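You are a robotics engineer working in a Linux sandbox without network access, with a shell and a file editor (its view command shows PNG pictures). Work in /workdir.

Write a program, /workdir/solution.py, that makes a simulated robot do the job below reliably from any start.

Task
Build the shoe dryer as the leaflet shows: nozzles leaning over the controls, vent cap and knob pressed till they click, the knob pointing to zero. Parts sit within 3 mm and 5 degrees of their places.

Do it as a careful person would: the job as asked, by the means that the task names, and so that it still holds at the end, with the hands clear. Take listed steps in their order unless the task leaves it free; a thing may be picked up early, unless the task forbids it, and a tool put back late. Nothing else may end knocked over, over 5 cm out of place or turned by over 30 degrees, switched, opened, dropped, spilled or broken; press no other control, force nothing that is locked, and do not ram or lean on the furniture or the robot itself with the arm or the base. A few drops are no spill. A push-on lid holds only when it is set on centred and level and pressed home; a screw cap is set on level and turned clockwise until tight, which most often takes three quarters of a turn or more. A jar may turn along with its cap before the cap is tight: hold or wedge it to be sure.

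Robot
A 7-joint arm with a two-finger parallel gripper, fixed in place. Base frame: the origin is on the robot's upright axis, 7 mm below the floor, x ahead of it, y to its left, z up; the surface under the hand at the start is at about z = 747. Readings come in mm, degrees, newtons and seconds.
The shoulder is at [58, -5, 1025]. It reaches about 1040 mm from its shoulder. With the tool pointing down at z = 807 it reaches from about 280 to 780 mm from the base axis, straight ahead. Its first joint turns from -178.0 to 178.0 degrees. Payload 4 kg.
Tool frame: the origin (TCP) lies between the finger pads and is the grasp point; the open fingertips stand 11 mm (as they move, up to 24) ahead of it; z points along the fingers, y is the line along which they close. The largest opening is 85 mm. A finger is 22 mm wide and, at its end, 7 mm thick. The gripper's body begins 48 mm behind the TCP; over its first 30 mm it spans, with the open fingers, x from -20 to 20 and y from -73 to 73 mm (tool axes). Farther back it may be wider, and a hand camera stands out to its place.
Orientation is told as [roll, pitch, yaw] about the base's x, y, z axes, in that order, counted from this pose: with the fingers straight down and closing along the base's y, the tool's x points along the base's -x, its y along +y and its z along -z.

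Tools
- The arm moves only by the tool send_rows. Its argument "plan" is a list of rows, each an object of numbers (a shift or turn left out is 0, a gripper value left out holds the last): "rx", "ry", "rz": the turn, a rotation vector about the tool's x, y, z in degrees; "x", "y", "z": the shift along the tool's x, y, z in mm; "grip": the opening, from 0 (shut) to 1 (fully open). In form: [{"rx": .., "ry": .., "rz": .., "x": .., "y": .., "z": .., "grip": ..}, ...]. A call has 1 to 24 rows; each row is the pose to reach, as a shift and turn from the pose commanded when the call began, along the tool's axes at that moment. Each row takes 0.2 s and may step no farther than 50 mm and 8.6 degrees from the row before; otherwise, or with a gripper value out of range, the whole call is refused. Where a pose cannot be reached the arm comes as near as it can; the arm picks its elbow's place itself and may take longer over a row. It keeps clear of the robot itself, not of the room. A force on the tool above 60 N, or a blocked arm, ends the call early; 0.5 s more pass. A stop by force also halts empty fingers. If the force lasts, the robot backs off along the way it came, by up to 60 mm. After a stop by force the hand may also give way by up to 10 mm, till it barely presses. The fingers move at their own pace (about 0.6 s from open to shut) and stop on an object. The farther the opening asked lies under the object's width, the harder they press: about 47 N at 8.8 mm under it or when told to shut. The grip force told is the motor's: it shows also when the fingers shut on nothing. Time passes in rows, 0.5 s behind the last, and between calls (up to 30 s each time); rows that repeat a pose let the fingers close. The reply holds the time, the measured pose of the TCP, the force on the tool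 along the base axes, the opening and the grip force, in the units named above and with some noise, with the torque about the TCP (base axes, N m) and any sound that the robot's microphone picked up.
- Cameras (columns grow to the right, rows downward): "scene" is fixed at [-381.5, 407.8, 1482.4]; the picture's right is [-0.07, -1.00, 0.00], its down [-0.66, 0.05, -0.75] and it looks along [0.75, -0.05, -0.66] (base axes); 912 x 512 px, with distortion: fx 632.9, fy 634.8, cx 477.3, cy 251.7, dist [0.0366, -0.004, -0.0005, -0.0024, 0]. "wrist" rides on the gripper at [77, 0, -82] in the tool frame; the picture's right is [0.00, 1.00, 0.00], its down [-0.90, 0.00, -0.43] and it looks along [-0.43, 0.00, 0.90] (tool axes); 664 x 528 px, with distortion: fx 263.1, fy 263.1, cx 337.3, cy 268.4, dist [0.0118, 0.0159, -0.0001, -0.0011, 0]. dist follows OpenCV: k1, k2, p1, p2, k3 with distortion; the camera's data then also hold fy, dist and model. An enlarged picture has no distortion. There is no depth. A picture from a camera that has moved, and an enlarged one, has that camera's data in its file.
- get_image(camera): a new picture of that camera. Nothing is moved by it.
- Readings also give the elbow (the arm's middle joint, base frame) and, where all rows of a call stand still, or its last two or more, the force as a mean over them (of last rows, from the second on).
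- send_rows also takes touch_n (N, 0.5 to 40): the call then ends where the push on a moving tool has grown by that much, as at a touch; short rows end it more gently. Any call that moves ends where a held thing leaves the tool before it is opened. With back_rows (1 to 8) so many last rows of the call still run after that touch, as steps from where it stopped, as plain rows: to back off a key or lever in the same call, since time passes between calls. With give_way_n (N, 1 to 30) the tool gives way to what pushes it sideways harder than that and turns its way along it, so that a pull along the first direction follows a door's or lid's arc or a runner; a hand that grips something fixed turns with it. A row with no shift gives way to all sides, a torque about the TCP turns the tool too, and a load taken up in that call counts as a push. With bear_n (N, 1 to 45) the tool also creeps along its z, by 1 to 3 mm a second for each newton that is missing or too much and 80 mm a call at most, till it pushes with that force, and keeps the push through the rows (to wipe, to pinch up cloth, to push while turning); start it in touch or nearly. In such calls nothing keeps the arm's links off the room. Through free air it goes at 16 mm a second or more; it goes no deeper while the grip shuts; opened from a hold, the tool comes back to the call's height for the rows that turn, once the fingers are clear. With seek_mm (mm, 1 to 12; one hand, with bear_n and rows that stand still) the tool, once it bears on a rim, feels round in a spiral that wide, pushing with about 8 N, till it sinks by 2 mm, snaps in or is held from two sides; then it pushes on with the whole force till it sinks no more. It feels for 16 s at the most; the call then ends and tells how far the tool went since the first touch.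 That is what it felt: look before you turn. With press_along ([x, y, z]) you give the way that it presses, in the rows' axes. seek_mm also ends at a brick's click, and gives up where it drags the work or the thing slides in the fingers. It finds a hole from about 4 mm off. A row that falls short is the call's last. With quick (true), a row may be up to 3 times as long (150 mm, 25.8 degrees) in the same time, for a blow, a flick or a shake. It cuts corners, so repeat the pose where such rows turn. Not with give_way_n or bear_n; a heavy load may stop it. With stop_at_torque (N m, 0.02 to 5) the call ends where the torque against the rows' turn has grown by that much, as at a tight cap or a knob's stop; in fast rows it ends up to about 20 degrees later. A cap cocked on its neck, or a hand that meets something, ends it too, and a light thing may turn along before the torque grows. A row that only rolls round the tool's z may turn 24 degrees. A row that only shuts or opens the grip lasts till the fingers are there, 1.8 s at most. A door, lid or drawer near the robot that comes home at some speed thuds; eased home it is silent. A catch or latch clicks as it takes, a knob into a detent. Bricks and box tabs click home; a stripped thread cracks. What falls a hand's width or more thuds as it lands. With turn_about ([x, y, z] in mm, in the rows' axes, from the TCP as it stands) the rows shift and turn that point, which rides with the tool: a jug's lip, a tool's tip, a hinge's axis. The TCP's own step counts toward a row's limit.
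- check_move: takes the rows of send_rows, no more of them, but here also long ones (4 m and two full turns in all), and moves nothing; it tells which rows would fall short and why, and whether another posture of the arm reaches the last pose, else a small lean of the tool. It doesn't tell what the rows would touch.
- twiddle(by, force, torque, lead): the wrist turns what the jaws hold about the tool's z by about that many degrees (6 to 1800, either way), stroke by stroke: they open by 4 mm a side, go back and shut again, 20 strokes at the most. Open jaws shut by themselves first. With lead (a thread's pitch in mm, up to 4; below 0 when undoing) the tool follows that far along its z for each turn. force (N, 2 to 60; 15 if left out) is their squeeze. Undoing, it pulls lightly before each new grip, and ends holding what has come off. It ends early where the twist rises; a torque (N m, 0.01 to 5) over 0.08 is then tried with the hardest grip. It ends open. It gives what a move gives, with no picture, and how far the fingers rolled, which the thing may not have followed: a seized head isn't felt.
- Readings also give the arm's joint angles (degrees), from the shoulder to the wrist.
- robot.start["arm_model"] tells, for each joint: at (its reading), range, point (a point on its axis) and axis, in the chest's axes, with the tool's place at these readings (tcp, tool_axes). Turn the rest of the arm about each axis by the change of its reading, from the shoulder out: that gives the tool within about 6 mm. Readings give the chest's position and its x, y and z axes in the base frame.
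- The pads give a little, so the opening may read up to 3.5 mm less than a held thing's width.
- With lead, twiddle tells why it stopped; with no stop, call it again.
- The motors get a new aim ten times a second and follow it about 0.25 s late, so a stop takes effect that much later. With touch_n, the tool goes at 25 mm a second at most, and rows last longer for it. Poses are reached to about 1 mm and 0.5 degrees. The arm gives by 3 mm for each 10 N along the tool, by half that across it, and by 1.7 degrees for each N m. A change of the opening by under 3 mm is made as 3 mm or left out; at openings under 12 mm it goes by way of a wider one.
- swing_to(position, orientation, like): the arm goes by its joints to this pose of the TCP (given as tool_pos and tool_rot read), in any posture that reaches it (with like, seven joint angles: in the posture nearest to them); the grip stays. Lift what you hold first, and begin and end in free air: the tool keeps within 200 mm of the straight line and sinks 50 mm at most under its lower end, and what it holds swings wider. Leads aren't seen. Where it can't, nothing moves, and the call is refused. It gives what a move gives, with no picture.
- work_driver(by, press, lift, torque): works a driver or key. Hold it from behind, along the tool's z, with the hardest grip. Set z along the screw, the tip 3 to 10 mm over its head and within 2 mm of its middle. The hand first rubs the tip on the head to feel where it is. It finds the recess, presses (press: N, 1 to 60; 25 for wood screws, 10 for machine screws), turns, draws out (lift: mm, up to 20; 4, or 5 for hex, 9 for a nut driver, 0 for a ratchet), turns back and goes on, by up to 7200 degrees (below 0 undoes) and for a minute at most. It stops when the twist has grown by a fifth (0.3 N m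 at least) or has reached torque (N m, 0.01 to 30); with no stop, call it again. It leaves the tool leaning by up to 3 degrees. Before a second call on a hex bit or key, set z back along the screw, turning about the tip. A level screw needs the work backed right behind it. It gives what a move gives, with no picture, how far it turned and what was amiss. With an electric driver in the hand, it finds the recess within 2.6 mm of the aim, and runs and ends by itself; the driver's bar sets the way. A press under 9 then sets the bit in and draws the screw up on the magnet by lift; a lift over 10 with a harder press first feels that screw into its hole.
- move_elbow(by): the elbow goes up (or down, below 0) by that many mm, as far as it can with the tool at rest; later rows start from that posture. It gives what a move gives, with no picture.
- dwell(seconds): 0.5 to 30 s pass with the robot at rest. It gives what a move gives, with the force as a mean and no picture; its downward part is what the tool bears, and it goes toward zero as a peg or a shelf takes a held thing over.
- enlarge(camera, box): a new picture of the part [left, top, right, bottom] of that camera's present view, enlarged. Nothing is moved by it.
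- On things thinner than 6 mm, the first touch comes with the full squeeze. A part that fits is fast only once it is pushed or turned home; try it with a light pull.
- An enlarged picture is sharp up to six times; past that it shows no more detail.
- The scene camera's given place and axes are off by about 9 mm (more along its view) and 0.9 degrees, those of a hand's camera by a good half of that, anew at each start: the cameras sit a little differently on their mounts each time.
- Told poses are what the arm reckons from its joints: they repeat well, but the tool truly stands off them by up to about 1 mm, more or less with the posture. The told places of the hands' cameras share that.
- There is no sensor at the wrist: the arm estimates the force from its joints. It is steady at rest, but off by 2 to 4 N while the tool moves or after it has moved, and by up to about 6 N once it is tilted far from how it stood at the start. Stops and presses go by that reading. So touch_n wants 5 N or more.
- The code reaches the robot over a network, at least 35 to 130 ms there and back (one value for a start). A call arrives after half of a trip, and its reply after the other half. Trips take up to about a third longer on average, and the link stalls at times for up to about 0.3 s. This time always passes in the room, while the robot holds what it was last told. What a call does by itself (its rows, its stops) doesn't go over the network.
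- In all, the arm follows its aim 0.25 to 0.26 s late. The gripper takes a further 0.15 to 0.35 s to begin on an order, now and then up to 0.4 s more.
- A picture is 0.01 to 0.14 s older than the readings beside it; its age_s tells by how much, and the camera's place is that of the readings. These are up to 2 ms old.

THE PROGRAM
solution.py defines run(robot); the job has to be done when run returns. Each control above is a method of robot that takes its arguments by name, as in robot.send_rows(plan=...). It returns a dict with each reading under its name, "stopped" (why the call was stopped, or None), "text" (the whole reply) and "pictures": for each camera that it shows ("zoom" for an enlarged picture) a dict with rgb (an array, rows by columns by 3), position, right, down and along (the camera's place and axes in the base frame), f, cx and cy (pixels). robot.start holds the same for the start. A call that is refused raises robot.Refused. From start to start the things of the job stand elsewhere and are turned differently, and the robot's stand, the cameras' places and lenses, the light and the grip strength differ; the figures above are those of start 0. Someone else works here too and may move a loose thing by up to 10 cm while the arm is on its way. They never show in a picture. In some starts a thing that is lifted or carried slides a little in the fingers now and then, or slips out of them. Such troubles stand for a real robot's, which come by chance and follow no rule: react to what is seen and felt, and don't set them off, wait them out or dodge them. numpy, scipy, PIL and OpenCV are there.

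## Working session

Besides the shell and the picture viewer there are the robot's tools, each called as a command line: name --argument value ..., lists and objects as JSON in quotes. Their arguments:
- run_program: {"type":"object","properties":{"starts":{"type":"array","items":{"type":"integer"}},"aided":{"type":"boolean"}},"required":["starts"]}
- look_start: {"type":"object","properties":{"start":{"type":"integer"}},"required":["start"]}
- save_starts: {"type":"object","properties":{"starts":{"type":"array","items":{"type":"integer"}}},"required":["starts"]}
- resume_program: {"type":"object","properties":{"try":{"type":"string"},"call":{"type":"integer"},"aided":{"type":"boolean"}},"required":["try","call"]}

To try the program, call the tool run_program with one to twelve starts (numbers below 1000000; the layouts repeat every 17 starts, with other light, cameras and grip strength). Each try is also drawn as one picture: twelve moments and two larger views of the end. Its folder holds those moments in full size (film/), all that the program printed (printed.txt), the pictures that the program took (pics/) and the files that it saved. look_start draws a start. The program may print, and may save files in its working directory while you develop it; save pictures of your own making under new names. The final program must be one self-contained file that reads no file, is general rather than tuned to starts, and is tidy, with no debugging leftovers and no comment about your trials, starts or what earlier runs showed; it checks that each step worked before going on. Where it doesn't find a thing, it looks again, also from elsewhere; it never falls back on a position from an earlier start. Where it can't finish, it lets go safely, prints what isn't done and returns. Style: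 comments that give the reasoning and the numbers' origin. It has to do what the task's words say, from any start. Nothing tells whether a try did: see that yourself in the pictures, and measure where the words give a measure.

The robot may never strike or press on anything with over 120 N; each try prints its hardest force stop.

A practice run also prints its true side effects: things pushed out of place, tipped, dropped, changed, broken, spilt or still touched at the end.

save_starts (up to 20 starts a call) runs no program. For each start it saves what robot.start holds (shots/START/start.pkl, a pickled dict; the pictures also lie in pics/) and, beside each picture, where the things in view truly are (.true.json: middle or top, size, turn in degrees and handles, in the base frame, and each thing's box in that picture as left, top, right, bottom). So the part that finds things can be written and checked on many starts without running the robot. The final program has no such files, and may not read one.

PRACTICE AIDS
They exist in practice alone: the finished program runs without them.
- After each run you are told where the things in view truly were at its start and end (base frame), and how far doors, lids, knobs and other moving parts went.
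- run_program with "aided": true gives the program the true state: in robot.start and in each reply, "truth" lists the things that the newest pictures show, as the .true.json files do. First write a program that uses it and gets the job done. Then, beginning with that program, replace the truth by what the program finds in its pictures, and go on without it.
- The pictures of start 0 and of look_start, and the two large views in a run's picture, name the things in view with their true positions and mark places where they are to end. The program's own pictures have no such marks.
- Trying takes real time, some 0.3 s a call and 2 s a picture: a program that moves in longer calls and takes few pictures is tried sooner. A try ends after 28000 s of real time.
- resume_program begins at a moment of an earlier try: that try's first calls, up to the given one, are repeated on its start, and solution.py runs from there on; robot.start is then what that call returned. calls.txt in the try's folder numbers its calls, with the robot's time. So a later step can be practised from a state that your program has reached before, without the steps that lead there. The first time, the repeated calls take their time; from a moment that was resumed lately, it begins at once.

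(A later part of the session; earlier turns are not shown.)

```bash
cd /workdir && cat src/f_arm.py src/g_plan.py
```

```text
# ---------------------------------------------------------------------------
# The arm. Its lengths are those of robot.start["arm_model"].
# ---------------------------------------------------------------------------

SHOULDER = np.array([60.0, 0.0, 1025.0])
UPPER_ARM, FOREARM, HAND = 420.8, 314.3, 309.5
LONGEST, SHORTEST = 722.0, 265.0    # shoulder to wrist, with the elbow off its stops
MAST = 126.0                        # the bearing of the mast on the robot's stand, 190 mm from the shoulder
GIVE = 0.6                          # mm that the aim runs ahead of the tool, for each newton it pushes
TOUCH = 7.0                         # N; the force reading wanders by up to 4 N while the tool moves
ROW_KEYS = ("x", "y", "z", "rx", "ry", "rz")


class Trouble(Exception):
    """A step did not go as planned."""


def stance_pose(radius, bearing, height, roll=0.0, outward=0.0, sideways=0.0):
    """A tool pose in terms that suit the arm. The fingers point down but for the two
    leans; the roll is about that of the last joint, 0 with the camera on the far side."""
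    return (shift(*SHOULDER[:2]) @ turn(z=bearing) @ shift(radius, 0, height)
            @ turn(sideways, -outward) @ turn(z=roll) @ turn(x=180))


def stance_of(pose):
    reach = (pose[:3, 3] - SHOULDER)[:2]
    local = turn(z=-heading(reach)) @ pose
    lean = turn_onto(-UP, local[:3, 2])
    sideways, inward, _ = turn_vector(lean)
    return np.array([norm(reach), heading(reach), pose[2, 3],
                     heading((inv(lean) @ local)[:, 0]), -inward, sideways])


def strain(poses):
    """How awkward each tool pose is with the elbow up: 0 at best, infinite out of reach."""
    x, y, z, place = np.moveaxis(np.reshape(poses, (-1, 4, 4))[:, :3], 2, 0)
    wrist = place - HAND * z - SHOULDER
    span = norm(wrist, axis=1)
    side = np.cross(UP, wrist) / norm(wrist[:, :2], axis=1, keepdims=True)
    cosine = np.clip((span ** 2 + FOREARM ** 2 - UPPER_ARM ** 2) / (2 * span * FOREARM), -1, 1)[:, None]
    forearm = (cosine * wrist + np.sqrt(1 - cosine ** 2) * np.cross(side, wrist)) / span[:, None]
    # The wrist's hinge lies across forearm and hand; where these are in line, it stays level.
    hinge = np.cross(forearm, z)
    hinge = hinge * np.sign(np.sum(hinge * side, axis=1, keepdims=True)) + 0.2 * side
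    plain, roll = (heading([-np.sum(axis * y, axis=1), np.sum(axis * x, axis=1)]) for axis in (side, hinge))
    roll = np.maximum(np.abs(plain), np.abs(plain + wrap(roll - plain)))
    nod, lean = (np.degrees(np.arccos(np.clip(np.sum(z * axis, axis=1), -1, 1))) for axis in (forearm, -UP))
    off_mast = MAST - heading(wrist.T)
    # With the elbow right over the shoulder, the arm may turn inside out.
    elbow_out = np.sum((wrist - FOREARM * forearm) * np.cross(side, UP), axis=1)
    cost = ((lean / 30) ** 2 + (roll / 125) ** 4 + (np.maximum(span - 690, 0) / 40) ** 2
            + (np.maximum(36 - off_mast, 0) / 10) ** 2 + (np.maximum(160 - elbow_out, 0) / 40) ** 2)
    # The wrist nods to 117 degrees and rolls to 175.
    possible = (span < LONGEST) & (span > SHORTEST) & (nod < 112) & (roll < 160) & (lean < 63) & (off_mast > 20)
    return np.where(possible, cost, np.inf)


def within_reach(stance):
    """The stance, leaning outward as far as the arm's length makes it."""
    stance = np.array(stance, float)
    while norm(apply(stance_pose(*stance), [0, 0, -HAND]) - SHOULDER) > LONGEST and stance[4] < 75:
        stance[4] += 2
    return stance


def sweep(stances, stride):
    """The way round the robot through the stances, as stances a row's length apart."""
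    way = []
    for a, b in zip(stances, stances[1:]):
        probes = [stance_pose(*stance) for stance in np.linspace(a, b, 7)]
        rows = 6 * max(max(norm(p[:3, 3] - q[:3, 3]) / stride, turn_between(p, q) / 7.5)
                       for p, q in zip(probes, probes[1:]))
        way += list(np.linspace(a, b, int(np.ceil(rows - 0.01)) + 1)[1:])
    return way


def line(a, b, stride):
    """Poses on the straight way from a to b, a row's length apart."""
    move, turning = b[:3, 3] - a[:3, 3], turn_vector(inv(a) @ b)
    rows = int(max(norm(move) / stride, norm(turning) / 5)) + 1
    return [shift(*move * k / rows) @ a @ turn(*turning * k / rows) for k in range(1, rows + 1)]


class Arm:
    """Moves the tool and what it holds, and keeps track of the commanded pose."""

    def __init__(self, robot):
        self.robot, self.reading = robot, robot.start
        self.aim, self.arrivals = self.pose, 1
        self.held, self.in_hand = None, None
        self.snaps = 0

    @property
    def pose(self):
        roll, pitch, yaw = self.reading["tool_rot"]
        return shift(*self.reading["tool_pos"]) @ turn(z=yaw) @ turn(y=pitch) @ turn(x=roll) @ turn(y=180)

    @property
    def width(self):
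        return float(np.clip(self.reading["width"], 0, OPENING))

    def hold(self, thing):
        self.held, self.in_hand = thing, inv(self.pose) @ thing.pose

    def note(self, reading):
        self.reading = reading
        self.snaps += any(sound in str(reading.get("heard")) for sound in ("snap", "click"))
        if self.held:
            self.held.pose = self.pose @ self.in_hand

    def reckon(self, aim):
        """Rows count from the commanded pose, which the tool misses by a chance 0.35 mm at
        each arrival. So the aim is reckoned on, and only drawn toward the readings."""
        miss = inv(aim) @ self.pose
        self.arrivals = 1 if norm(miss[:3, 3]) > 1.8 else min(self.arrivals + 1, 5)
        self.aim = aim @ shift(*miss[:3, 3] / self.arrivals) @ turn(*turn_vector(miss) / self.arrivals)

    def follow(self, poses, width=None, **options):
        """Goes through the poses. Returns whether it ended in touch; other stops are trouble."""
        grip = {} if width is None else {"grip": min(float(width) / OPENING, 1.0)}
        for first in range(0, len(poses), 24):
            batch = poses[first:first + 24]
            plan = [dict(zip(ROW_KEYS, map(float, [*step[:3, 3], *turn_vector(step)])), **grip)
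                    for step in inv(self.aim) @ batch]
            self.note(self.robot.send_rows(plan=plan, **options))
            stopped = self.reading["stopped"] or ""
            if not stopped and "bear_n" not in options and norm((self.pose - batch[-1])[:3, 3]) < (2 if options else 8):
                self.reckon(batch[-1])
                continue
            # A stop brings the aim back to the tool; a push that was too weak for one leaves it ahead.
            pushing = "touch_n" in options and not stopped and self.reading["ft_force"][2] > 4
            self.aim, self.arrivals = batch[-1] if pushing else self.pose, 0
            if "touch_n" in options and not stopped:
                continue
            if self.held and "left the tool" in stopped:
                part, self.held = self.held, None
                part.fallen = True
                raise Trouble(f"the {part.kind.name} slipped out of the fingers")
            if options:
                return True
            raise Trouble(f"the arm did not get there ({stopped or 'out of reach'})")
        return False

    def move(self, pose, stride=20.0, **options):
        return self.follow(line(self.aim, pose, stride), **options)

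    def rise(self, height, stride=10.0):
        self.move(shift(z=height) @ self.aim, stride)

    def lower(self, depth, force=TOUCH, stride=2.0):
        """Goes down till it pushes with the force, or is deeper than the arm's give explains."""
        return self.move(shift(z=-depth - GIVE * force - 5) @ self.aim, stride, touch_n=force)

    def seek(self):
        """Feels round in a spiral for the way in."""
        self.follow([self.aim] * 5, bear_n=10, seek_mm=4, press_along=(-UP @ self.aim[:3, :3]).tolist())

    def grip(self, width):
        self.note(self.robot.send_rows(plan=[{"grip": min(float(width) / OPENING, 1.0)}]))

    def untwist(self):
        """Changes to the plain elbow-up posture, with the tool back in the same pose."""
        _, bearing, _, roll, _, _ = stance_of(self.pose)
        self.note(self.robot.swing_to(position=self.reading["tool_pos"], orientation=self.reading["tool_rot"],
                                      like=[bearing, 20, 0, 60, 0, 90, roll]))
        self.aim, self.arrivals = self.pose, 1

    def travel(self, pose, relief, width=None):
        """Goes round to the pose, over everything on the way.

        The empty hand keeps 120 mm up, which clears any loose part, also one moved unseen.
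        A part is carried low and slowly, and not out over the table's edge.
        """
        widths = (self.width, self.width if width is None else width)
        load = apply(self.in_hand, self.held.shape.cloud[:400]) if self.held else finger_points(0)
        level, stride = (30, 24) if self.held else (120, 45)
        start, end = stance_of(self.aim), stance_of(pose)
        start[3] += 360 * round((self.reading["joint angles"][6] - start[3]) / 360)
        ways = []
        for bow in (0, 80, 160):    # toward the robot, to pass the leaflet
            way = np.array([start, *sweep([start, (start + end) / 2 - [bow, 0, 0, 0, 0, 0], end], 20)])
            for _ in range(2):
                poses = np.array([stance_pose(*stance) for stance in way])
                points = np.array([apply(pose, load) for pose in poses])
                need = way[:, 2] + np.max([
                    np.zeros(len(way)), relief.scene.height + level - points[..., 2].min(1),
                    16 - relief.clearance(poses, *widths), 10 - relief.gap(poses, load, relief.wide)], axis=0)
                # Once up and once down, a row early and late, because the arm cuts corners.
                need = np.max([np.r_[need[1:], 0], need, np.r_[0, need[:-1]]], axis=0)
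                way[:, 2] = np.minimum(np.maximum.accumulate(need), np.maximum.accumulate(need[::-1])[::-1])
                way = np.array([within_reach(stance) for stance in way])
            overhang = max(60 - relief.scene.inset(points.mean(1)).min(), 0) if self.held else 0
            ways.append((way[:, 2].max() + 0.4 * bow + 5 * overhang, way))
        way = min(ways, key=lambda option: option[0])[1]
        self.follow([stance_pose(*stance) for stance in sweep([start, *way, end], stride)], width)
        # The elbow wanders sideways on long ways; reach and room are planned for it on top.
        side = np.cross(UP, apply(self.pose, [0, 0, -HAND]) - SHOULDER)
        if not self.held and abs((self.reading["elbow"] - SHOULDER) @ side) > 120 * norm(side):
            self.note(self.robot.move_elbow(by=300))
            self.reckon(self.aim)


# ---------------------------------------------------------------------------
# Choosing grips and viewpoints
# ---------------------------------------------------------------------------

SPARE = 12.0        # how much wider than a part the fingers open
TIP_GAP = 1.7       # the tips stay this far over what is under them


class Grips:
    """All the ways to hold a kind of part: tool poses in its frame, widths and costs."""

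    def __init__(self, kind):
        centre, found = kind.shape.cloud.mean(0), []
        for direction, width, level, upright in kind.pinches:
            frame = turn(z=direction - 90)
            face = apply(frame, lattice(np.arange(level[0], level[1] + 1), [0], np.arange(*upright, 0.5)))
            bulges = kind.shape.cloud[np.abs(kind.shape.cloud @ frame[:3, 1]) > width / 2 + 1.5]
            room = max(np.ptp(level) / 2 - 14, 6)
            offsets = lattice(np.linspace(-room, room, 2 * int(room / 4) + 1), [0],
                              [-8, -6, -4, -2, -1, 0, 1, 2, 3.5, 5, 6.5, 9, 12, 15])
            for side, tilt, skew in itertools.product((0, 180), range(0, 360, 15), (0, *kind.skews)):
                hand = shift(*face.mean(0)) @ frame @ turn(z=side) @ turn(y=180 + tilt) @ turn(x=skew)
                on_face, on_part, on_bulges = (apply(inv(hand), points) for points in (face, kind.shape.points, bulges))
                for tips in offsets:
                    x, _, z = (on_face - tips).T
                    # Only the pads' outer 25 mm count: pressed farther back, the fingers curl in.
                    touched = (np.abs(x) < 10) & (z < 0) & (z > -25)
                    in_the_way = (np.abs(on_bulges[:, 0] - tips[0]) < 11.5) & (on_bulges[:, 2] < tips[2])
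                    if touched.any() and not in_the_way.any() and (on_part - tips)[:, 2].min() > -62:
                        lever = norm((face[touched].mean(0) - centre)[:2])
                        found.append((hand @ shift(*tips) @ shift(z=-fingertip(width)), width, touched.sum(),
                                      lever / 20 + abs(x[touched].mean()) / 20 + abs(skew) / 8 + 0.6 * (tilt % 180 > 0)))
        poses, widths, areas, costs = map(np.array, zip(*found))
        firm = areas > 0.15 * areas.max()
        self.poses, self.widths = poses[firm], widths[firm]
        self.costs = (costs - 1.5 * np.log(areas / areas.max()))[firm]

    def effort(self, pose, relief, among=True):
        """The strain of each grip on the part at this pose, infinite where the hand has no room."""
        tools = pose @ self.poses
        effort = np.where(among, np.maximum(strain(tools), strain(shift(z=40) @ tools)), np.inf)
        for width in set(self.widths):
            these = np.isfinite(effort) & (self.widths == width)
            effort[these] += np.where(relief.clearance(tools[these], width, width + SPARE) > TIP_GAP, 0, np.inf)
        return effort


grips_for = lru_cache(maxsize=None)(Grips)


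def plan_move(part, seats, relief, direct=True):
    """Chooses how to take the part: (tool pose in its frame, width, where it goes).

    It goes to one of the poses in seats if one grip will do for both ends. A part that
    is far off or has fallen over goes by way of a free spot on the table, where it is
    taken anew, as often as it takes to get it upright.
    """
    grips, detour = grips_for(part.kind), 7.0
    taking = grips.effort(part.pose, relief) + grips.costs
    goals = list(seats)
    costs = np.array([grips.effort(seat, relief, np.isfinite(taking) & direct) for seat in seats])
    if (costs + taking).min() > detour:
        spot = shift(*relief.free_spot(part.middle))
        stops = [spot @ turn(z=yaw) @ rest for rest in part.kind.rests for yaw in range(0, 360, 30)]
        there = np.array([grips.effort(stop, relief) for stop in stops])
        onward = np.min([grips.effort(seat, relief) for seat in seats], axis=0)
        for _ in range(3):
            by_stop = there + detour + (there + grips.costs + onward).min(1, keepdims=True)
            onward = np.minimum(onward, by_stop.min(0))
        goals, costs = goals + stops, np.vstack([costs, by_stop])
    goal, grip = np.unravel_index(np.argmin(costs + taking), costs.shape)
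    if np.isinf(costs[goal, grip] + taking[grip]):
        raise Trouble(f"the hand has no room to take the {part.kind.name}")
    return grips.poses[grip], grips.widths[grip], goals[goal], goal < len(seats)


def poke(point, roll, relief):
    """A pose with the shut fingertips on the point, as upright and as near to the roll as can be."""
    attitudes = lattice(roll + np.arange(-180, 181, 15), range(0, 31, 5), [0])
    reach = (point - SHOULDER)[:2]
    poses = np.array([stance_pose(norm(reach), heading(reach), point[2], *attitude) @ shift(z=-fingertip(0))
                      for attitude in attitudes])
    cost = strain(shift(z=20) @ poses) + np.abs(attitudes - [roll, 0, 0]) @ [0.01, 0.2, 0]
    cost[relief.clearance(poses, 0) < TIP_GAP] = np.inf
    if np.isinf(cost.min()):
        raise Trouble("the hand has no room to press")
    return poses[np.argmin(cost)]


def viewpoints(target, places, wish, relief, others=()):
    """Tool poses that bring the target to each of the places in the camera's frame.
    They share one roll and lean, as near to the wish as reach, room and a free view allow."""
    bearing = heading(target - SHOULDER)
    attitudes = lattice(wish[0] + np.arange(-180, 181, 30), range(-20, 61, 10), (-20, 0, 20))
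    turned = np.array([stance_pose(0, bearing, 0, *attitude) for attitude in attitudes])
    turned[:, :3, 3] = target
    cost = np.sum(((attitudes - wish) / [70, 12, 12]) ** 2, axis=1)
    choices = [turned @ shift(*-apply(CAMERA, place)) for place in places]
    for poses in choices:
        cost += strain(poses) + np.where(relief.clearance(poses, 0, OPENING) > 30, 0, np.inf)
        for thing in others:
            cost += 6 * hidden((poses @ CAMERA)[:, :3, 3] - target, thing.points[thing.shape.faces] - target)
    if np.isinf(cost.min()):
        raise Trouble("the camera cannot be brought to look there")
    return [poses[np.argmin(cost)] for poses in choices]
```

```bash
cd /workdir && cat src/h_look.py src/i_job.py
```

```text
# ---------------------------------------------------------------------------
# Looking with the hand's camera
# ---------------------------------------------------------------------------

LIKELY = 0.22       # the least likeness of a thing that is really there
BORNE_OUT = 0.55    # the least share of its edges that show where they should
LEANS = (12, 25, 0)  # of the hand, for scans along the table's middle, far side and near side


def log(*words):
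    pass


class Lookout:
    """Takes the camera where it is needed, and keeps the scene up to date."""

    def __init__(self, robot, arm):
        self.robot, self.arm, self.scene = robot, arm, Scene()
        self.eye = Eye(robot.start["pictures"]["wrist"])
        self.first = self.view(robot.start["pictures"]["wrist"])

    def view(self, picture):
        return View(picture, self.eye, apply(self.arm.pose, finger_triangles(self.arm.width)))

    def wide(self):
        return self.view(self.robot.get_image(camera="wrist")["pictures"]["wrist"])

    def close(self, middle, radius):
        """An enlarged view of a ball round the middle."""
        local, size = apply(inv(self.arm.pose @ CAMERA @ self.eye.error), middle), self.first.size
        half = np.clip(self.first.focus[0] * radius / local[2], 50, size[1] / 2) * size / size[1]
        centre = np.clip(self.first.pixels(local), half, size - half)
        box = [int(round(edge)) for edge in (*(centre - half), *(centre + half))]
        return self.view(self.robot.enlarge(camera="wrist", box=box)["pictures"]["zoom"])

    def relief(self):
        return Relief(self.scene, self.arm.held)

    def stations(self, lean):
        """Poses along the table from which the camera looks down from over 500 mm.
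        At the first of the LEANS it sees from 300 to 900 mm out."""
        reach = (self.scene.table - SHOULDER)[:, :2]
        low, high = np.percentile(heading(reach[norm(reach, axis=1) < 700].T), [8, 92])
        bearings = np.linspace(low, min(high, MAST - 40), 4)
        if stance_of(self.arm.aim)[1] > bearings.mean():
            bearings = bearings[::-1]
        radius = 455 + HAND * np.sin(np.radians(lean))
        return [stance_pose(radius, bearing, self.scene.height + 430, 0, lean) for bearing in bearings]

    def scan(self, lean):
        views, relief = [], self.relief()
        for station in self.stations(lean):
            self.arm.travel(station, relief, None if self.arm.held else OPENING)
            views.append(self.wide())
        return views

    def mend_posture(self):
        """An arm that has turned inside out would soon meet its stops; it is righted high over the table."""
        if abs(self.arm.reading["joint angles"][2]) > 90:
            self.arm.travel(self.stations(0)[1], self.relief())
            self.arm.untwist()

    def survey(self):
        """Finds the table and everything on it, looking from farther out while something is missing."""
        picture = self.robot.start["pictures"]["scene"]
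        overview = View(picture, Eye(picture))
        self.scene.find_table([overview, self.first])
        # Bigger things come first, so that a smaller one of their colour is not seen in them.
        wanted = [LEAFLET, BASE, NOZZLE, NOZZLE, BRIDGE, COLLAR, COLLAR, FILTER, HOLDER, PUCK, DUCT, DUCT, CAP, KNOB]
        for lean in LEANS:
            views = self.scan(lean)
            self.scene.find_table([overview, self.first, *views])
            for kind in list(wanted):
                thing = self.spot(kind, views, [overview] if kind is LEAFLET else [])
                if thing:
                    wanted.remove(kind)
                    self.scene.things.append(thing)
                    if kind is BASE:
                        self.calibrate(thing, views)
                elif kind in (LEAFLET, BASE):
                    break
            if not wanted:
                return self.scene.find_props(views, self.loose(BRIDGE)[0].middle)
        raise Trouble(f"the {wanted[0].name} is nowhere to be seen")

    def loose(self, *kinds):
        return [thing for thing in self.scene.others(self.arm.held, *self.scene.built) if thing.kind in kinds]

    def spot(self, kind, views, rough_views=(), sought=()):
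        """The likeliest upright thing of the kind in the wide views, if there is one."""
        found = self.scene.search(kind, [*views, *rough_views], kind.rests[:1], *sought)[:8]
        poses = [pose for score, pose in found if score > max(found[0][0] - 0.12, LIKELY)]
        if kind is BASE:    # only its edges tell its front from its back
            poses += [pose @ turn(z=180) for pose in poses]
        if not poses:
            return None
        slack = FREE if kind is BRIDGE else LEVEL if kind in (BASE, LEAFLET, FILTER) else STANDING
        thing, share = best_fit(kind, poses, views, self.scene.others(*sought), slack, 30 if kind in (BASE, LEAFLET) else 8)
        log("spot", thing, found[0][0], share, views)
        return thing

    def calibrate(self, base, views):
        """Finds how the camera sits on the hand, and the table's height: the base has to
        stand in one place, however the hand is rolled and leant to look at it."""
        leaflet = self.scene.things[0]
        fit([base], views, [], LEVEL, 25, calibrate=True)
        views, relief = list(views), self.relief()
        for wish in [(0, 40, 0), (-90, 10, 20), (-30, -10, 0), (30, 20, -20), (100, 10, 0)]:
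            self.arm.travel(viewpoints(base.middle, [(0, -70, 290)], wish, relief)[0], relief)
            views.append(self.close(base.middle, 150))
        fit([base], views, [], LEVEL, 12, calibrate=True)
        met, sought = fit([base], views[-5:], [], LEVEL, 2, calibrate=True)
        log("calibrated", base, met / sought, self.eye.error[:3, 3], turn_vector(self.eye.error), views[-5:])
        if met < BORNE_OUT * sought:
            raise Trouble("the pictures of the base do not agree")
        self.scene.built, self.scene.height = [base], base.pose[2, 3]
        leaflet.pose[2, 3] = self.scene.height
        fit([leaflet], views[:-5], [base], STANDING, 25)

    def pair(self, middle, radius):
        """Two close views, from 40 degrees apart."""
        distance, relief = 210 + 1.1 * radius, self.relief()
        places = [(side * 0.36 * distance, -0.2 * distance, distance) for side in (-1, 1)]
        others = [thing for thing in self.scene.things if norm((thing.middle - middle)[:2]) > 25]
        wish = np.clip(stance_of(self.arm.aim)[3], -90, 90), 0, 0
        views = []
        for pose in sorted(viewpoints(middle, places, wish, relief, others),
                           key=lambda pose: norm(pose[:3, 3] - self.arm.aim[:3, 3])):
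            self.arm.travel(pose, relief, OPENING)
            views.append(self.close(middle, radius + 50))
        return views

    def check_base(self, views):
        """Measures the base in the same views as a part on it, so that the camera's errors cancel."""
        built = self.scene.built
        before = built[0].middle
        poses = [thing.pose for thing in built]
        met, sought = fit(built, views, self.scene.others(*built), (3, 3, 1, 0.02, 0.02, 0.3), 3)
        log("base", built[0], met / sought, built[0].middle - before)
        if met > BORNE_OUT * sought:
            return
        found = self.spot(BASE, self.scan(LEANS[0]), sought=built)
        for thing, pose in zip(built, poses):
            thing.pose = found.pose @ inv(poses[0]) @ pose if found else pose
        raise Trouble("the base had to be found anew")

    def recognise(self, part, hints=(), aimed=False):
        """Measures the part from near by, in all six directions. Returns whether it is there."""
        kind, scene = part.kind, self.scene
        views = self.pair(part.middle, part.shape.radius)
        if scene.over_base(part.middle):
            self.check_base(views)
        votes = scene.votes(views, kind.colour, part, scene.built[0])
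        span = np.arange(-15, 16, 2.5)
        feet = lattice(part.middle[0] + span, part.middle[1] + span, [part.points[:, 2].min()])
        poses = [pose for _, pose in guesses(kind, views, votes, feet, kind.rests[:1])[:3]]
        if kind is BRIDGE:      # it may lie askew on its rest
            poses += [poses[0] @ about(kind.shape.middle, shift(z=9) @ turn(x=roll)) for roll in (-26, 0, 26)]
        found, share = best_fit(kind, [*poses, part.pose, *hints], views, scene.others(part), FREE, 6)
        if part.fallen or share < 0.7:
            found, share = best_fit(kind, [found.pose, *tumbled_guesses(kind, views, votes)],
                                    views, scene.others(part), FREE, 6)
            flips = [about(kind.shape.middle, turn(*axis)) for axis in 180 * np.eye(4, 3)]
            found, share = best_fit(kind, found.pose @ flips, views, scene.others(part), FREE, 4)
        alike = likeness(found, views, votes, np.zeros((1, 3)))[0][0]
        log("recognise", found, share, alike, part.fallen, views)
        if not aimed and alike > LIKELY and norm(found.middle - part.middle) > 35:
            part.pose = found.pose      # it was at the pictures' edge
            return self.recognise(part, aimed=True)
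        if share < BORNE_OUT or alike < LIKELY:
            return False
        part.pose, part.fallen = found.pose, False
        self.settle(part, views)
        if kind is BRIDGE and not scene.over_base(part.middle):
            scene.find_props([*views, self.wide()], part.middle)
        return True

    def settle(self, part, views):
        """A part that stands within the fit's error of level does stand level."""
        up = part.pose[:3, 2] * np.sign(part.pose[2, 2])
        if angle_between(up, UP) < np.degrees(4.0 / part.shape.radius):
            part.pose = about(part.middle, turn_onto(up, UP)) @ part.pose
            fit([part], views, self.scene.others(part), LEVEL, 2)
            find_pointer(part, views)

    def examine(self, part, hints=()):
        """Measures the part; if it is not where it was, looks round, and then all along the table."""
        last_seen = part.pose
        if self.recognise(part, hints):
            return
        for lean in (None, *LEANS):
            views = [self.wide()] if lean is None else self.scan(lean)
            found = self.scene.search(part.kind, views, part.kind.rests, part, self.scene.built[0])
            tried = []
            for score, pose in found:
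                if score > LIKELY and len(tried) < 3 and all(norm(pose[:3, 3] - at) > 50 for at in tried):
                    tried.append(pose[:3, 3])
                    part.pose = pose
                    log("candidate", part, score, views)
                    if self.recognise(part):
                        return
        part.pose = last_seen
        raise Trouble(f"the {part.kind.name} is nowhere to be seen")

    def glance(self, part):
        """Brings those of the part's neighbours up to date that are no longer where they were."""
        views = [self.wide()]
        for thing in self.loose(*{seat.kind for seat in SEATS}):
            if thing is not part and norm(thing.middle - part.middle) < 300:
                votes = self.scene.votes(views, thing.kind.colour, thing)
                (alike,), (seen,) = likeness(thing, views, votes, np.zeros((1, 3)))
                if seen > 0.6 and alike < LIKELY / 2:
                    log("glance: gone", thing, alike, seen, views)
                    self.examine(thing)

    def measure_held(self, view):
        """Finds the part in the fingers, where it may have slid or turned between the pads."""
        part, tool = self.arm.held, self.arm.pose
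        pads = [0, 0, fingertip(self.arm.width) - 8]
        slides = [shift(x, 0, z) @ about(pads, turn(y=angle)) for x, z, angle in [
            (0, 0, 0), (0, 6, 0), (0, 12, 0), (-6, 0, 0), (6, 0, 0), (0, 3, -12), (0, 3, 12)]]
        found, share = best_fit(part.kind, [tool @ slide @ self.arm.in_hand for slide in slides], [view],
                                self.scene.others(part), (4, 3, 4, 1, 4, 2), 4, tool[:3, :3])
        if turn_between(found.pose, part.pose) < np.degrees(1.2 / part.shape.radius):     # within the fit's error
            found.pose = shift(*found.middle - part.middle) @ part.pose
            fit([found], [view], self.scene.others(part), (4, 3, 4, 0.05, 0.05, 0.5), 2, tool[:3, :3])
        find_pointer(found, [view])
        log("in hand", found, share, (found.middle - part.middle) @ tool[:3, :3], turn_vector(found.pose @ inv(part.pose)) @ tool[:3, :3], [view])
        if share < BORNE_OUT:
            raise Trouble(f"the {part.kind.name} has shifted too far in the fingers")
        part.pose = found.pose
        self.arm.hold(part)


def tumbled_guesses(kind, views, votes):
    """Likely poses of a thing that may lie any way up, round where the views' rays
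    through the biggest patch of its colour meet."""
    squares, origins = [], []
    for view, vote in zip(views, votes):
        mask = cv2.morphologyEx((vote > 0).astype(np.uint8), cv2.MORPH_OPEN, np.ones((7, 7)))
        count, _, stats, centres = cv2.connectedComponentsWithStats(mask)
        if count < 2:
            return []
        centre = centres[1 + np.argmax(stats[1:, cv2.CC_STAT_AREA])]
        ray = view.pose[:3, :3] @ np.r_[(centre - view.centre) / view.focus, 1]
        squares.append(np.eye(3) - np.outer(ray, ray) / (ray @ ray))
        origins.append(squares[-1] @ view.pose[:3, 3])
    span = np.arange(-12, 13, 6)
    middles = np.linalg.solve(sum(squares), sum(origins)) + lattice(span, span, span)
    leans = [turn(x=tilt) @ turn(z=side) @ shift(*-kind.shape.middle)
             for tilt in np.linspace(0, 180, 9) for side in range(0, 360, 30)]
    return [pose for _, pose in guesses(kind, views, votes, middles, leans)[:30]]


def find_pointer(part, views):
    """Turns a knob's pose to its white pointer: first to the brightest spot on a circle
    on its top, then along the pointer's own middle line, which is good to half a degree."""
    def light(view, points):
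        return view.read(view.tone, view.local(apply(part.pose, points))).sum(1)

    if part.kind is KNOB:
        ring = circle(17, 18.7, steps=120)
        around = sum(np.roll(light(view, ring), k) for view in views for k in range(-2, 3))
        part.pose = part.pose @ turn(z=heading(ring[np.argmax(around)]) - 90)
        xs, ys, slopes = np.arange(-4, 4.01, 0.05), np.arange(4.5, 12.1, 0.5), []
        for view in views:
            strip = light(view, lattice(xs, ys, [18.7])).reshape(len(xs), -1)
            white = np.clip((strip - strip.min(0)) / (np.ptp(strip, axis=0) + 1e-6), 0.501, 0.9) - 0.5
            slopes.append(np.polyfit(ys, xs @ white / white.sum(0), 1)[0])
        part.pose = part.pose @ turn(z=-np.degrees(np.arctan(np.mean(slopes))))


# ---------------------------------------------------------------------------
# The job
# ---------------------------------------------------------------------------

class Builder:
    def __init__(self, robot):
        self.robot, self.arm = robot, Arm(robot)
        self.look = Lookout(robot, self.arm)
        self.scene = self.look.scene

    @property
    def base(self):
        return self.scene.built[0]

    def take(self, part, grip, width):
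        """Picks the part up, after a last look from just over it."""
        arm, name = self.arm, part.kind.name
        back = fingertip(width) - apply(inv(grip), part.shape.points)[:, 2].min() + 18
        arm.travel(part.pose @ grip @ shift(z=-back), self.look.relief(), width + SPARE)
        view = self.look.close(part.middle, part.shape.radius + 30)
        found, share = best_fit(part.kind, [part.pose], [view], self.scene.others(part), (3, 3, 0.5, 0.1, 0.1, 2), 3)
        log("pregrasp", found, share, found.middle - part.middle, [view])
        if share < BORNE_OUT or norm(found.middle - part.middle) > 4:
            raise Trouble(f"the {name} is no longer where it was")
        part.pose = found.pose
        if arm.move(part.pose @ grip, 4, touch_n=TOUCH) and norm((arm.pose - part.pose @ grip)[:3, 3]) > 2.5:
            raise Trouble(f"the fingers met something on their way to the {name}")
        arm.grip(0)
        log("gripped", arm.width, width, arm.reading["gripper_force"])
        if abs(arm.width - width) > 4:
            arm.grip(max(arm.width, width) + SPARE)
            raise Trouble(f"the fingers did not close on the {name}")
        arm.hold(part)
        arm.rise(25, stride=6)

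    def let_go(self):
        arm, part = self.arm, self.arm.held
        arm.held = None
        arm.grip(arm.width + SPARE)
        tips = apply(arm.pose, finger_points(round(arm.width)))[:, 2].min()
        arm.rise(max(part.points[:, 2].max() - tips, 0) + 10)

    def set_down(self, goal):
        self.arm.travel(shift(z=25) @ goal @ inv(self.arm.in_hand), self.look.relief())
        self.arm.lower(35)
        self.let_go()

    def insert(self, part, seat, goal):
        """Brings the held part over its seat, lines both up in one picture, and lowers it by feel."""
        arm, on_base = self.arm, inv(self.base.pose) @ goal

        def tool(height):
            return shift(z=height) @ self.base.pose @ on_base @ inv(arm.in_hand)

        def gap():
            return arm.pose[2, 3] - tool(0)[2, 3]

        for attempt in range(4):
            arm.travel(tool(seat.depth + 20), self.look.relief())
            view = self.look.close(part.middle - 10 * UP, part.shape.radius + 50)
            self.look.check_base([view, self.look.wide()])
            self.look.measure_held(view)
            arm.move(tool(seat.depth + 8), 4, touch_n=TOUCH)
            arm.move(tool(-7), 2, touch_n=TOUCH)
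            log("down", gap(), seat.depth, arm.reading["ft_force"], arm.reading.get("heard"))
            if attempt and gap() > seat.depth - 4:
                arm.seek()
                log("seek", gap(), (arm.pose - tool(0))[:3, 3], arm.reading["stopped"])
            if gap() < seat.depth - 4:
                # It is in; a tight seat takes more force, but at over 20 N the part would slide in the pads.
                if gap() > 2.5:
                    arm.lower(gap(), force=18)
                    log("pushed", gap(), arm.reading["ft_force"], arm.reading.get("heard"))
                return self.let_go()
        raise Trouble(f"the {part.kind.name} does not go in")

    def press(self, part, gap):
        """Presses the part home with the shut fingertips; harder, if a catch does not click."""
        arm, relief, snaps = self.arm, self.look.relief(), self.arm.snaps
        top = apply(part.pose, part.shape.middle + [0, 0, np.sign(part.pose[2, 2]) * part.shape.middle[2]])
        arm.travel(shift(z=15) @ poke(top, stance_of(arm.aim)[3], Relief(self.scene, part)), relief, 0)
        if not arm.lower(15):
            raise Trouble(f"the {part.kind.name} is not under the fingertips")
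        z = arm.pose[2, 3]
        # A catch takes up to 45 N. Stops come 0.25 s late, so longer rows press about 10 N harder.
        for force, stride in [(25, 1.0), (40, 1.0), (40, 2.5)]:
            arm.lower(gap, force, stride)
            log("press", force, stride, arm.pose[2, 3] - z, arm.reading["ft_force"], arm.reading.get("heard"), (arm.reading["stopped"] or "")[:70])
            if arm.snaps > snaps or not part.kind.clicks and z - arm.pose[2, 3] > gap - 1.5:
                break
        arm.rise(20)

    def recover(self):
        """Gets the hand empty and clear."""
        self.arm.rise(40)
        part = self.arm.held
        if part:
            foot = np.r_[part.middle[:2], part.points[:, 2].min()]
            self.set_down(shift(*self.look.relief().free_spot(foot) - foot) @ part.pose)

    def install(self, part, seat):
        """Looks at the part and does what it needs next, till it is seen to sit in its place."""
        kind, snaps, hints, presses = part.kind, self.arm.snaps, [], 0
        for _ in range(12):
            try:
                self.look.mend_posture()
                self.look.examine(part, hints)
                goal = min(seat.poses(self.base), key=lambda pose: turn_between(pose, part.pose))
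                *off, gap = part.middle - apply(goal, kind.shape.middle)
                *tilt, twist = turn_vector(part.pose @ inv(goal))
                entered = norm(off) < 4 and gap < seat.depth - 4 and norm(tilt) < 10
                straight = norm(tilt) < 4.5 and abs(twist) < (2 if kind is KNOB else 20)
                if entered:
                    log("check", part, np.r_[off, gap], np.r_[tilt, twist])
                if entered and (self.arm.snaps > snaps or presses > 1 if kind.clicks else straight and gap < 2):
                    return
                if entered and straight and kind in (FILTER, PUCK, CAP, KNOB, BRIDGE) and presses < 2:
                    self.press(part, max(gap, 0))
                    presses += 1
                    continue
                self.look.glance(part)
                # A knob's pointer can only be read while it stands upright.
                grip, width, goal, last = plan_move(part, seat.poses(self.base), Relief(self.scene, part),
                                                    direct=kind is not KNOB or part.pose[2, 2] > 0.999)
                log("plan", part, width, last, stance_of(part.pose @ grip), stance_of(goal @ grip), apply(grip, [0, 0, fingertip(width)]))
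                hints, presses = [], 0
                self.take(part, grip, width)
                if last:
                    self.insert(part, seat, goal)
                else:
                    self.set_down(goal)
                hints = [goal]
            except (Trouble, self.robot.Refused) as trouble:
                log("TROUBLE", trouble)
                print(f"Trying again: {trouble}.")
                self.recover()
                if part.fallen:
                    ground = self.scene.height + DECK * self.scene.over_base(part.middle)
                    part.pose = shift(z=ground - part.points[:, 2].min()) @ part.pose
        raise Trouble(f"the {kind.name} could not be fitted")


def run(robot):
    builder = Builder(robot)
    builder.look.survey()
    for seat in SEATS:
        place = seat.poses(builder.base)[0][:3, 3]
        part = min(builder.look.loose(seat.kind), key=lambda thing: norm(thing.middle - place))
        builder.install(part, seat)
        builder.scene.built.append(part)
```

```bash
cd /workdir && cat dev/hook.py dev/drops.py dev/ed.py dev/rep.py dev/tr.py dev/replay.py dev/mod.py dev/t4.py dev/ov.py dev/calls.py dev/joints.py; ls runs; ls runs/011_start3 | head -30
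```

```text
# ---- development hook (not in the final program) ----
import time as _t, pickle as _p, traceback as _tb
_S = dict(n=0, calls=[], truth=[], t0=_t.time(), robot=None, last=None)
def _fmt(w):
    if isinstance(w, Thing):
        s = f"{w.kind.name}@{np.round(w.middle,1).tolist()} yaw{heading(w.pose[:,0]):.1f} tilt{angle_between(w.pose[:3,2],UP):.1f}"
        tt = [t for t in _S['truth'] if t['name'] == w.kind.name]
        if tt:
            t = min(tt, key=lambda t: norm(t['centre'] - w.middle))
            s += f" ERR{np.round(w.middle-t['centre'],1).tolist()} {wrap((heading(w.pose[:,0])-t['yaw'])*(1 if w.kind is KNOB else w.kind.turns))/(1 if w.kind is KNOB else w.kind.turns):.1f} t{t['tilt']}"
        return s
    if isinstance(w, np.ndarray): return str(np.round(w.astype(float), 2 if np.abs(w).max() < 20 else 0).tolist())
    if isinstance(w, (float, np.floating)): return f"{w:.2f}"
    return str(w).replace('\n', ' | ')
def log(*words):
    words = list(words); tag = ''
    if isinstance(words[-1], list) and words[-1] and isinstance(words[-1][0], View):
        views = words.pop(); ims = []
        th = [w for w in words if isinstance(w, Thing)]
        if words[0] != 'spot' or th[0].kind in (LEAFLET, BASE):
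            for v in views:
                im = v.rgb.copy()
                oth = [t for t in _S['scene'].things if not (t.kind is th[0].kind and norm(t.middle - th[0].middle) < 25)]
                for t in th:
                    for q in v.pixels(edge_points(t, v, [t] + oth)[0]): cv2.circle(im, tuple(int(x) for x in np.round(q * 8)), 8, (255, 0, 255), -1, cv2.LINE_AA, 3)
                ims.append(im)
            _S['n'] += 1; tag = f"#{_S['n']}"
            cv2.imwrite(f"{_S.get('dir','.')}/o{_S['n']:03d}.jpg", np.hstack(ims)[..., ::-1])
    r = _S['last']
    with open(_S.get('dir','.') + '/log.txt', 'a') as f:
        print(f"[{len(_S['calls'])} {r['time']:.0f}s j3={r['joint angles'][2]:.0f} j7={r['joint angles'][6]:.0f}]{tag}", *map(_fmt, words), file=f)
class _Rec:
    def __init__(s, r): s._r = r; s.start = r.start; s.Refused = r.Refused; _S['last'] = r.start
    def __getattr__(s, name):
        def call(**k):
            try: r = getattr(s._r, name)(**k)
            except s._r.Refused as e:
                _S['calls'].append((name, k, str(e))); log('REFUSED', name, e); raise
            _S['calls'].append((name, k, {**r, 'pictures': {c: {**p, 'rgb': cv2.imencode('.png', np.asarray(p['rgb'], np.uint8))[1]} for c, p in (r.get('pictures') or {}).items()}}))
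            if r.get('truth') and r.get('pictures'): _S['truth'] = r['truth']
            if 'tool_pos' in r: _S['last'] = r
            return r
        return call
_run, _init = run, Scene.__init__
def _init2(s): _init(s); _S['scene'] = s
Scene.__init__ = _init2
def run(robot):
    try: _run(_Rec(robot))
    except Exception: log('CRASH', _tb.format_exc()); print(_tb.format_exc()[-300:])
    finally:
        log('end real', _t.time() - _S['t0'], 'cpu', _t.process_time())
        if 'dir' not in _S: _p.dump(dict(start=robot.start, calls=_S['calls']), open('calls.pkl', 'wb'))

# ---- dev: drop parts on purpose to exercise the recovery ----
_follow = Arm.follow
_D = dict(rng=None, done=set(), p=0.4)
def _follow2(s, poses, width=None, **o):
    if _D['rng'] is None: _D['rng'] = np.random.default_rng(int(_t.time()*1000) % 100000 + int(np.asarray(s.robot.start['pictures']['wrist']['rgb']).sum()))
    if s.held and not o and len(poses) > 8 and id(s.held) not in _D['done']:
        _D['done'].add(id(s.held))
        if _D['rng'].random() < _D['p']:
            k = _D['rng'].integers(2, len(poses) - 2)
            _follow(s, poses[:k]); part, s.held = s.held, None
            _follow(s, poses[k:k + 3], s.width + 14)
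            part.fallen = True
            raise Trouble(f"the {part.kind.name} DROPPED")
    return _follow(s, poses, width, **o)
Arm.follow = _follow2
_install = Builder.install
def _install2(s, part, seat):
    try: _install(s, part, seat)
    except Trouble as t: log('FAILED', t, part)
Builder.install = _install2
_plan = plan_move
def plan_move(part, seats, relief, **k):
    try: return _plan(part, seats, relief, **k)
    except Trouble:
        sc = relief.scene; _S['np'] = _S.get('np', 0) + 1
        _p.dump(dict(things=[(t.kind.name, t.pose) for t in sc.things], part=sc.things.index(part), built=[sc.things.index(t) for t in sc.built], seats=seats, height=sc.height, sides=sc.sides, table=sc.table, props=sc.props), open(f"noroom{len(_S['calls'])}.pkl", 'wb'))
        raise
print = lambda *a, _p0=print, **k: _p0(*a, **k) if 'file' in k else None
def sub(p, a, b, new):
    s=open(p).read(); i=s.index(a); j=s.index(b,i) if b else len(s)
    open(p,'w').write(s[:i]+new+s[j:])
def rep(p,a,b):
    s=open(p).read(); assert s.count(a)==1,(p,a,s.count(a)); open(p,'w').write(s.replace(a,b))
A,B,C,D,S,F,G,H,I=['/workdir/src/'+n+'.py' for n in 'a_geometry b_things c_hand d_sight e_scene f_arm g_plan h_look i_job'.split()]
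"""short report of a run: rep.py RUN [pattern]"""
import glob,sys,re
pat=sys.argv[2] if len(sys.argv)>2 else 'TROUBLE|CRASH|seek|pushed|glance|REFUSED|end real'
w=int(sys.argv[3]) if len(sys.argv)>3 else 170
for f in sorted(glob.glob(f'/workdir/runs/{sys.argv[1]}*/log.txt')):
    print('==',f.split('/')[-2])
    for l in open(f):
        if re.search(pat,l):
            l=re.sub(r' j3=\S+ j7=[-\d]+','',l.rstrip())
            if len(sys.argv)<5: l=re.sub(r'@\[.*?\] yaw\S+','',l)
            print(l[:w] if 'CRASH' not in l else l[:20]+l[-500:])
import glob,sys,re,itertools
for f in sorted(glob.glob(f'/workdir/runs/{sys.argv[1]}*/log.txt')):
    L=[]
    for l in open(f):
        m=re.match(r'\[(\d+) .*?\](#\d+)? (TROUBLE|FAILED|CRASH|REFUSED|seek|glance: gone|nudge) (.*)',l)
        if m:
            t=m[4].replace('the ','');t=t[-150:] if m[3]=='CRASH' else t.split('@')[0][:60] if m[3]!='seek' else t[:4]
            L.append((m[1],('' if m[3]=='TROUBLE' else m[3]+' ')+t))
    o=[]
    for k,g in itertools.groupby(L,key=lambda x:x[1]):
        g=list(g);o.append(f"{g[0][0]} {k}"+(f" x{len(g)}" if len(g)>1 else ''))
    print('==',f.split('/')[-2],'; '.join(o))
"""Replays a recorded run through its own program; returns the log entries with their objects."""
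import pickle,glob,cv2,copy,numpy as np,os
class Done(BaseException): pass
class Fake:
    class Refused(Exception): pass
    def __init__(s,d,upto): s.start=d['start'];s.calls=d['calls'];s.i=0;s.upto=min(upto,len(s.calls))
    def __getattr__(s,name):
        def call(**k):
            if s.i>=s.upto: raise Done()
            n,_,r=s.calls[s.i];s.i+=1
            if n!=name: print('diverged at',s.i,n,name);raise Done()
            if isinstance(r,str): raise s.Refused(r)
            return {**r,'pictures':{c:{**p,'rgb':cv2.imdecode(p['rgb'],1)} for c,p in r['pictures'].items()}}
        return call
def replay(run,on_log,upto=10**6,src=None,patch=None):
    f=glob.glob(f'/workdir/runs/{run}')[0]
    g={};exec(compile(open(src or f+'/solution.py').read(),'solution.py','exec'),g)
    os.makedirs('/tmp/rp',exist_ok=True);g['_S']['dir']='/tmp/rp'
    g['log']=lambda *w:on_log(g,*w)
    if patch: patch(g)
    try: g['run'](Fake(pickle.load(open(f+'/calls.pkl','rb')),upto))
    except Done: pass
    return g
import glob,pickle,json,time,sys
from PIL import Image
def load_src(upto='z'):
    g={}
    for f in sorted(glob.glob('/workdir/src/*.py')):
        if f.split('/')[-1][0]<=upto: exec(compile(open(f).read(),f,'exec'),g)
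    return g
G=load_src();globals().update({k:v for k,v in G.items() if not k.startswith('__')})
KINDS={k.name:k for k in G.values() if isinstance(k,Kind)}
def load(path):
    d=json.load(open(path[:-4]+'.json'));d['rgb']=np.array(Image.open(path).convert('RGB'));return d
def true_thing(t):
    k=KINDS[t['name']];R=turn(z=t['yaw']);c=np.array(t['centre'])-apply(R,k.shape.middle);c[2]=t['foot_top_z'][0]
    return Thing(k,shift(*c)@R)
def wview(pic,eye,width=85):
    v=View(pic,eye);v.fingers=apply(v.told@inv(CAMERA),finger_triangles(width));return v
def draw(v,things,others=(),fingers=False,r=8):
    im=v.rgb.copy()
    if fingers:
        m=v.votes('table',[])==0;im[m]=im[m]*.7+np.array([0,60,70])
    for t in things:
        p,n=edge_points(t,v,[*things,*others])
        for q in v.pixels(p): cv2.circle(im,tuple(int(x) for x in np.round(q*8)),r,(255,0,255),-1,cv2.LINE_AA,3)
    return im
def sheet(ims,cols=3,sc=1.,out='/workdir/pics/m.png'):
    ims=[cv2.resize(i,None,fx=sc,fy=sc,interpolation=cv2.INTER_AREA) for i in ims]
    while len(ims)%cols: ims.append(ims[0]*0)
    Image.fromarray(np.vstack([np.hstack(ims[i:i+cols]) for i in range(0,len(ims),cols)])).save(out)
PAL=dict(table=(40,90,40),green=(0,255,0),blue=(0,0,255),wood=(200,160,90),orange=(255,80,0),pale=(255,255,255),dark=(0,0,0))
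def classes(v):
    im=v.rgb*0
    for k,c in PAL.items(): im[v.colours[k]]=c
    im[v.colours['pale']&v.colours['dark']]=(150,150,150)
    return im
def load_scene(f):
    d=pickle.load(open(f,'rb'));sc=Scene();sc.things=[Thing(KINDS[n],p) for n,p in d['things']];sc.built=[sc.things[i] for i in d['built']]
    sc.height,sc.sides,sc.table,sc.props=d['height'],d['sides'],d['table'],d['props']
    return sc,sc.things[d['part']],d['seats']
from mod import *
for s in map(int,sys.argv[1:]):
    T={}
    for f in glob.glob(f'/workdir/shots/{s}/pics/*.true.json'):
        t=json.load(open(f));t=t if isinstance(t,list) else t['things']
        for x in t:
            if x['name'] in KINDS: T[(x['name'],*x['centre'])]=x
    sc=Scene();sc.things=[true_thing(t) for t in T.values()];base=[t for t in sc.things if t.kind is BASE][0];sc.height=base.pose[2,3]
    P=pickle.load(open(f'/workdir/shots/{s}/start.pkl','rb'))['pictures'];sc.find_table([View(P['scene'],Eye(P['scene'])),wview(P['wrist'],Eye(P['wrist']))])
    done=[];print('==',s,len(sc.things))
    for seat in SEATS:
        c=[t for t in sc.things if t.kind is seat.kind and t not in done]
        if not c: continue
        p=c[0];t0=time.time();g,w,goal,last=plan_move(p,seat.poses(base),Relief(sc,p))
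        if not last or abs(g[2,2])<.99: print(f'{p.kind.name:12s}',w,last,stance_of(p.pose@g).round()[[0,3,4,5]],stance_of(goal@g).round()[[0,3,4,5]],apply(g,[0,0,fingertip(w)]).round(1),round(time.time()-t0,1))
        p.pose=seat.poses(base)[0];done.append(p)
"""ov.py RUN start:n[:k] ... -> pics/m.png (tiles of overlay pictures, k = which view)"""
import sys,cv2,numpy as np
ims=[]
for a in sys.argv[2:]:
    s,n,*k=a.split(':');im=cv2.imread(f'/workdir/runs/{sys.argv[1]}_start{s}/o{int(n):03d}.jpg');W=664;m=max(1,round(im.shape[1]/W));W=im.shape[1]//m
    for j in ([int(k[0])] if k else range(m)):
        t=cv2.resize(im[:,j*W:(j+1)*W],(464,368),interpolation=cv2.INTER_AREA);cv2.putText(t,a,(5,20),0,.6,(0,255,255),2);ims.append(t)
c=min(4,len(ims))
while len(ims)%c: ims.append(ims[0]*0)
cv2.imwrite('/workdir/pics/m.png',np.vstack([np.hstack(ims[i:i+c]) for i in range(0,len(ims),c)]))
import pickle,sys,glob,numpy as np
d=pickle.load(open(glob.glob(f'/workdir/runs/{sys.argv[1]}*/calls.pkl')[0],'rb'))
a,b=int(sys.argv[2]),int(sys.argv[3])
for i,(n,k,r) in list(enumerate(d['calls'],1))[a-1:b]:
    if isinstance(r,str): print(i,n,'REFUSED',r);continue
    if 'tool_pos' not in r: print(i,n);continue
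    p=k.get('plan');o={x:np.round(y,1).tolist() for x,y in k.items() if x!='plan'}
    print(i,n,len(p) if p else '',np.round(list(p[-1].values()),1).tolist() if p else '',o,'->',r['time'],r['tool_pos'],r['tool_rot'],'F',r['ft_force'],'w',r['width'],np.round(r['joint angles']).astype(int).tolist(),'|',r['text'].split('time:')[0].replace('\n',' ')[:260],r.get('heard',''),(r['stopped'] or '')[:110])
import pickle,sys,glob,numpy as np
for f in sorted(glob.glob(f'/workdir/runs/{sys.argv[1]}*/calls.pkl')):
    d=pickle.load(open(f,'rb'));print(f.split('/')[-2],np.round(d['start']['joint angles']).astype(int).tolist(),[(i,n) for i,(n,k,r) in enumerate(d['calls'],1) if n in('move_elbow','swing_to')])
    a,b=int(sys.argv[2]),int(sys.argv[3])
    print(*[f"{i}:{','.join(str(int(x)) for x in r['joint angles'][:3])}" for i,(n,k,r) in list(enumerate(d['calls'],1))[a-1:b] if not isinstance(r,str) and 'joint angles' in r])
002_start0
003_start0
004_start16
005_start15
006_start1
006_start11
006_start13
006_start19
006_start24
006_start26
006_start4
006_start5
006_start6
007_start16
008_start16
009_start16
009_start8
010_start0
010_start16
010_start2
010_start8
011_start10
011_start12
011_start3
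011_start5
011_start7
011_start9
calls.pkl
calls.txt
film
film.png
log.txt
noroom231.pkl
noroom237.pkl
noroom243.pkl
noroom249.pkl
noroom255.pkl
noroom261.pkl
noroom267.pkl
noroom517.pkl
noroom523.pkl
noroom663.pkl
noroom669.pkl
noroom675.pkl
noroom681.pkl
noroom687.pkl
noroom693.pkl
noroom699.pkl
noroom705.pkl
noroom711.pkl
noroom717.pkl
noroom723.pkl
noroom764.pkl
noroom771.pkl
noroom778.pkl
noroom785.pkl
noroom792.pkl
```

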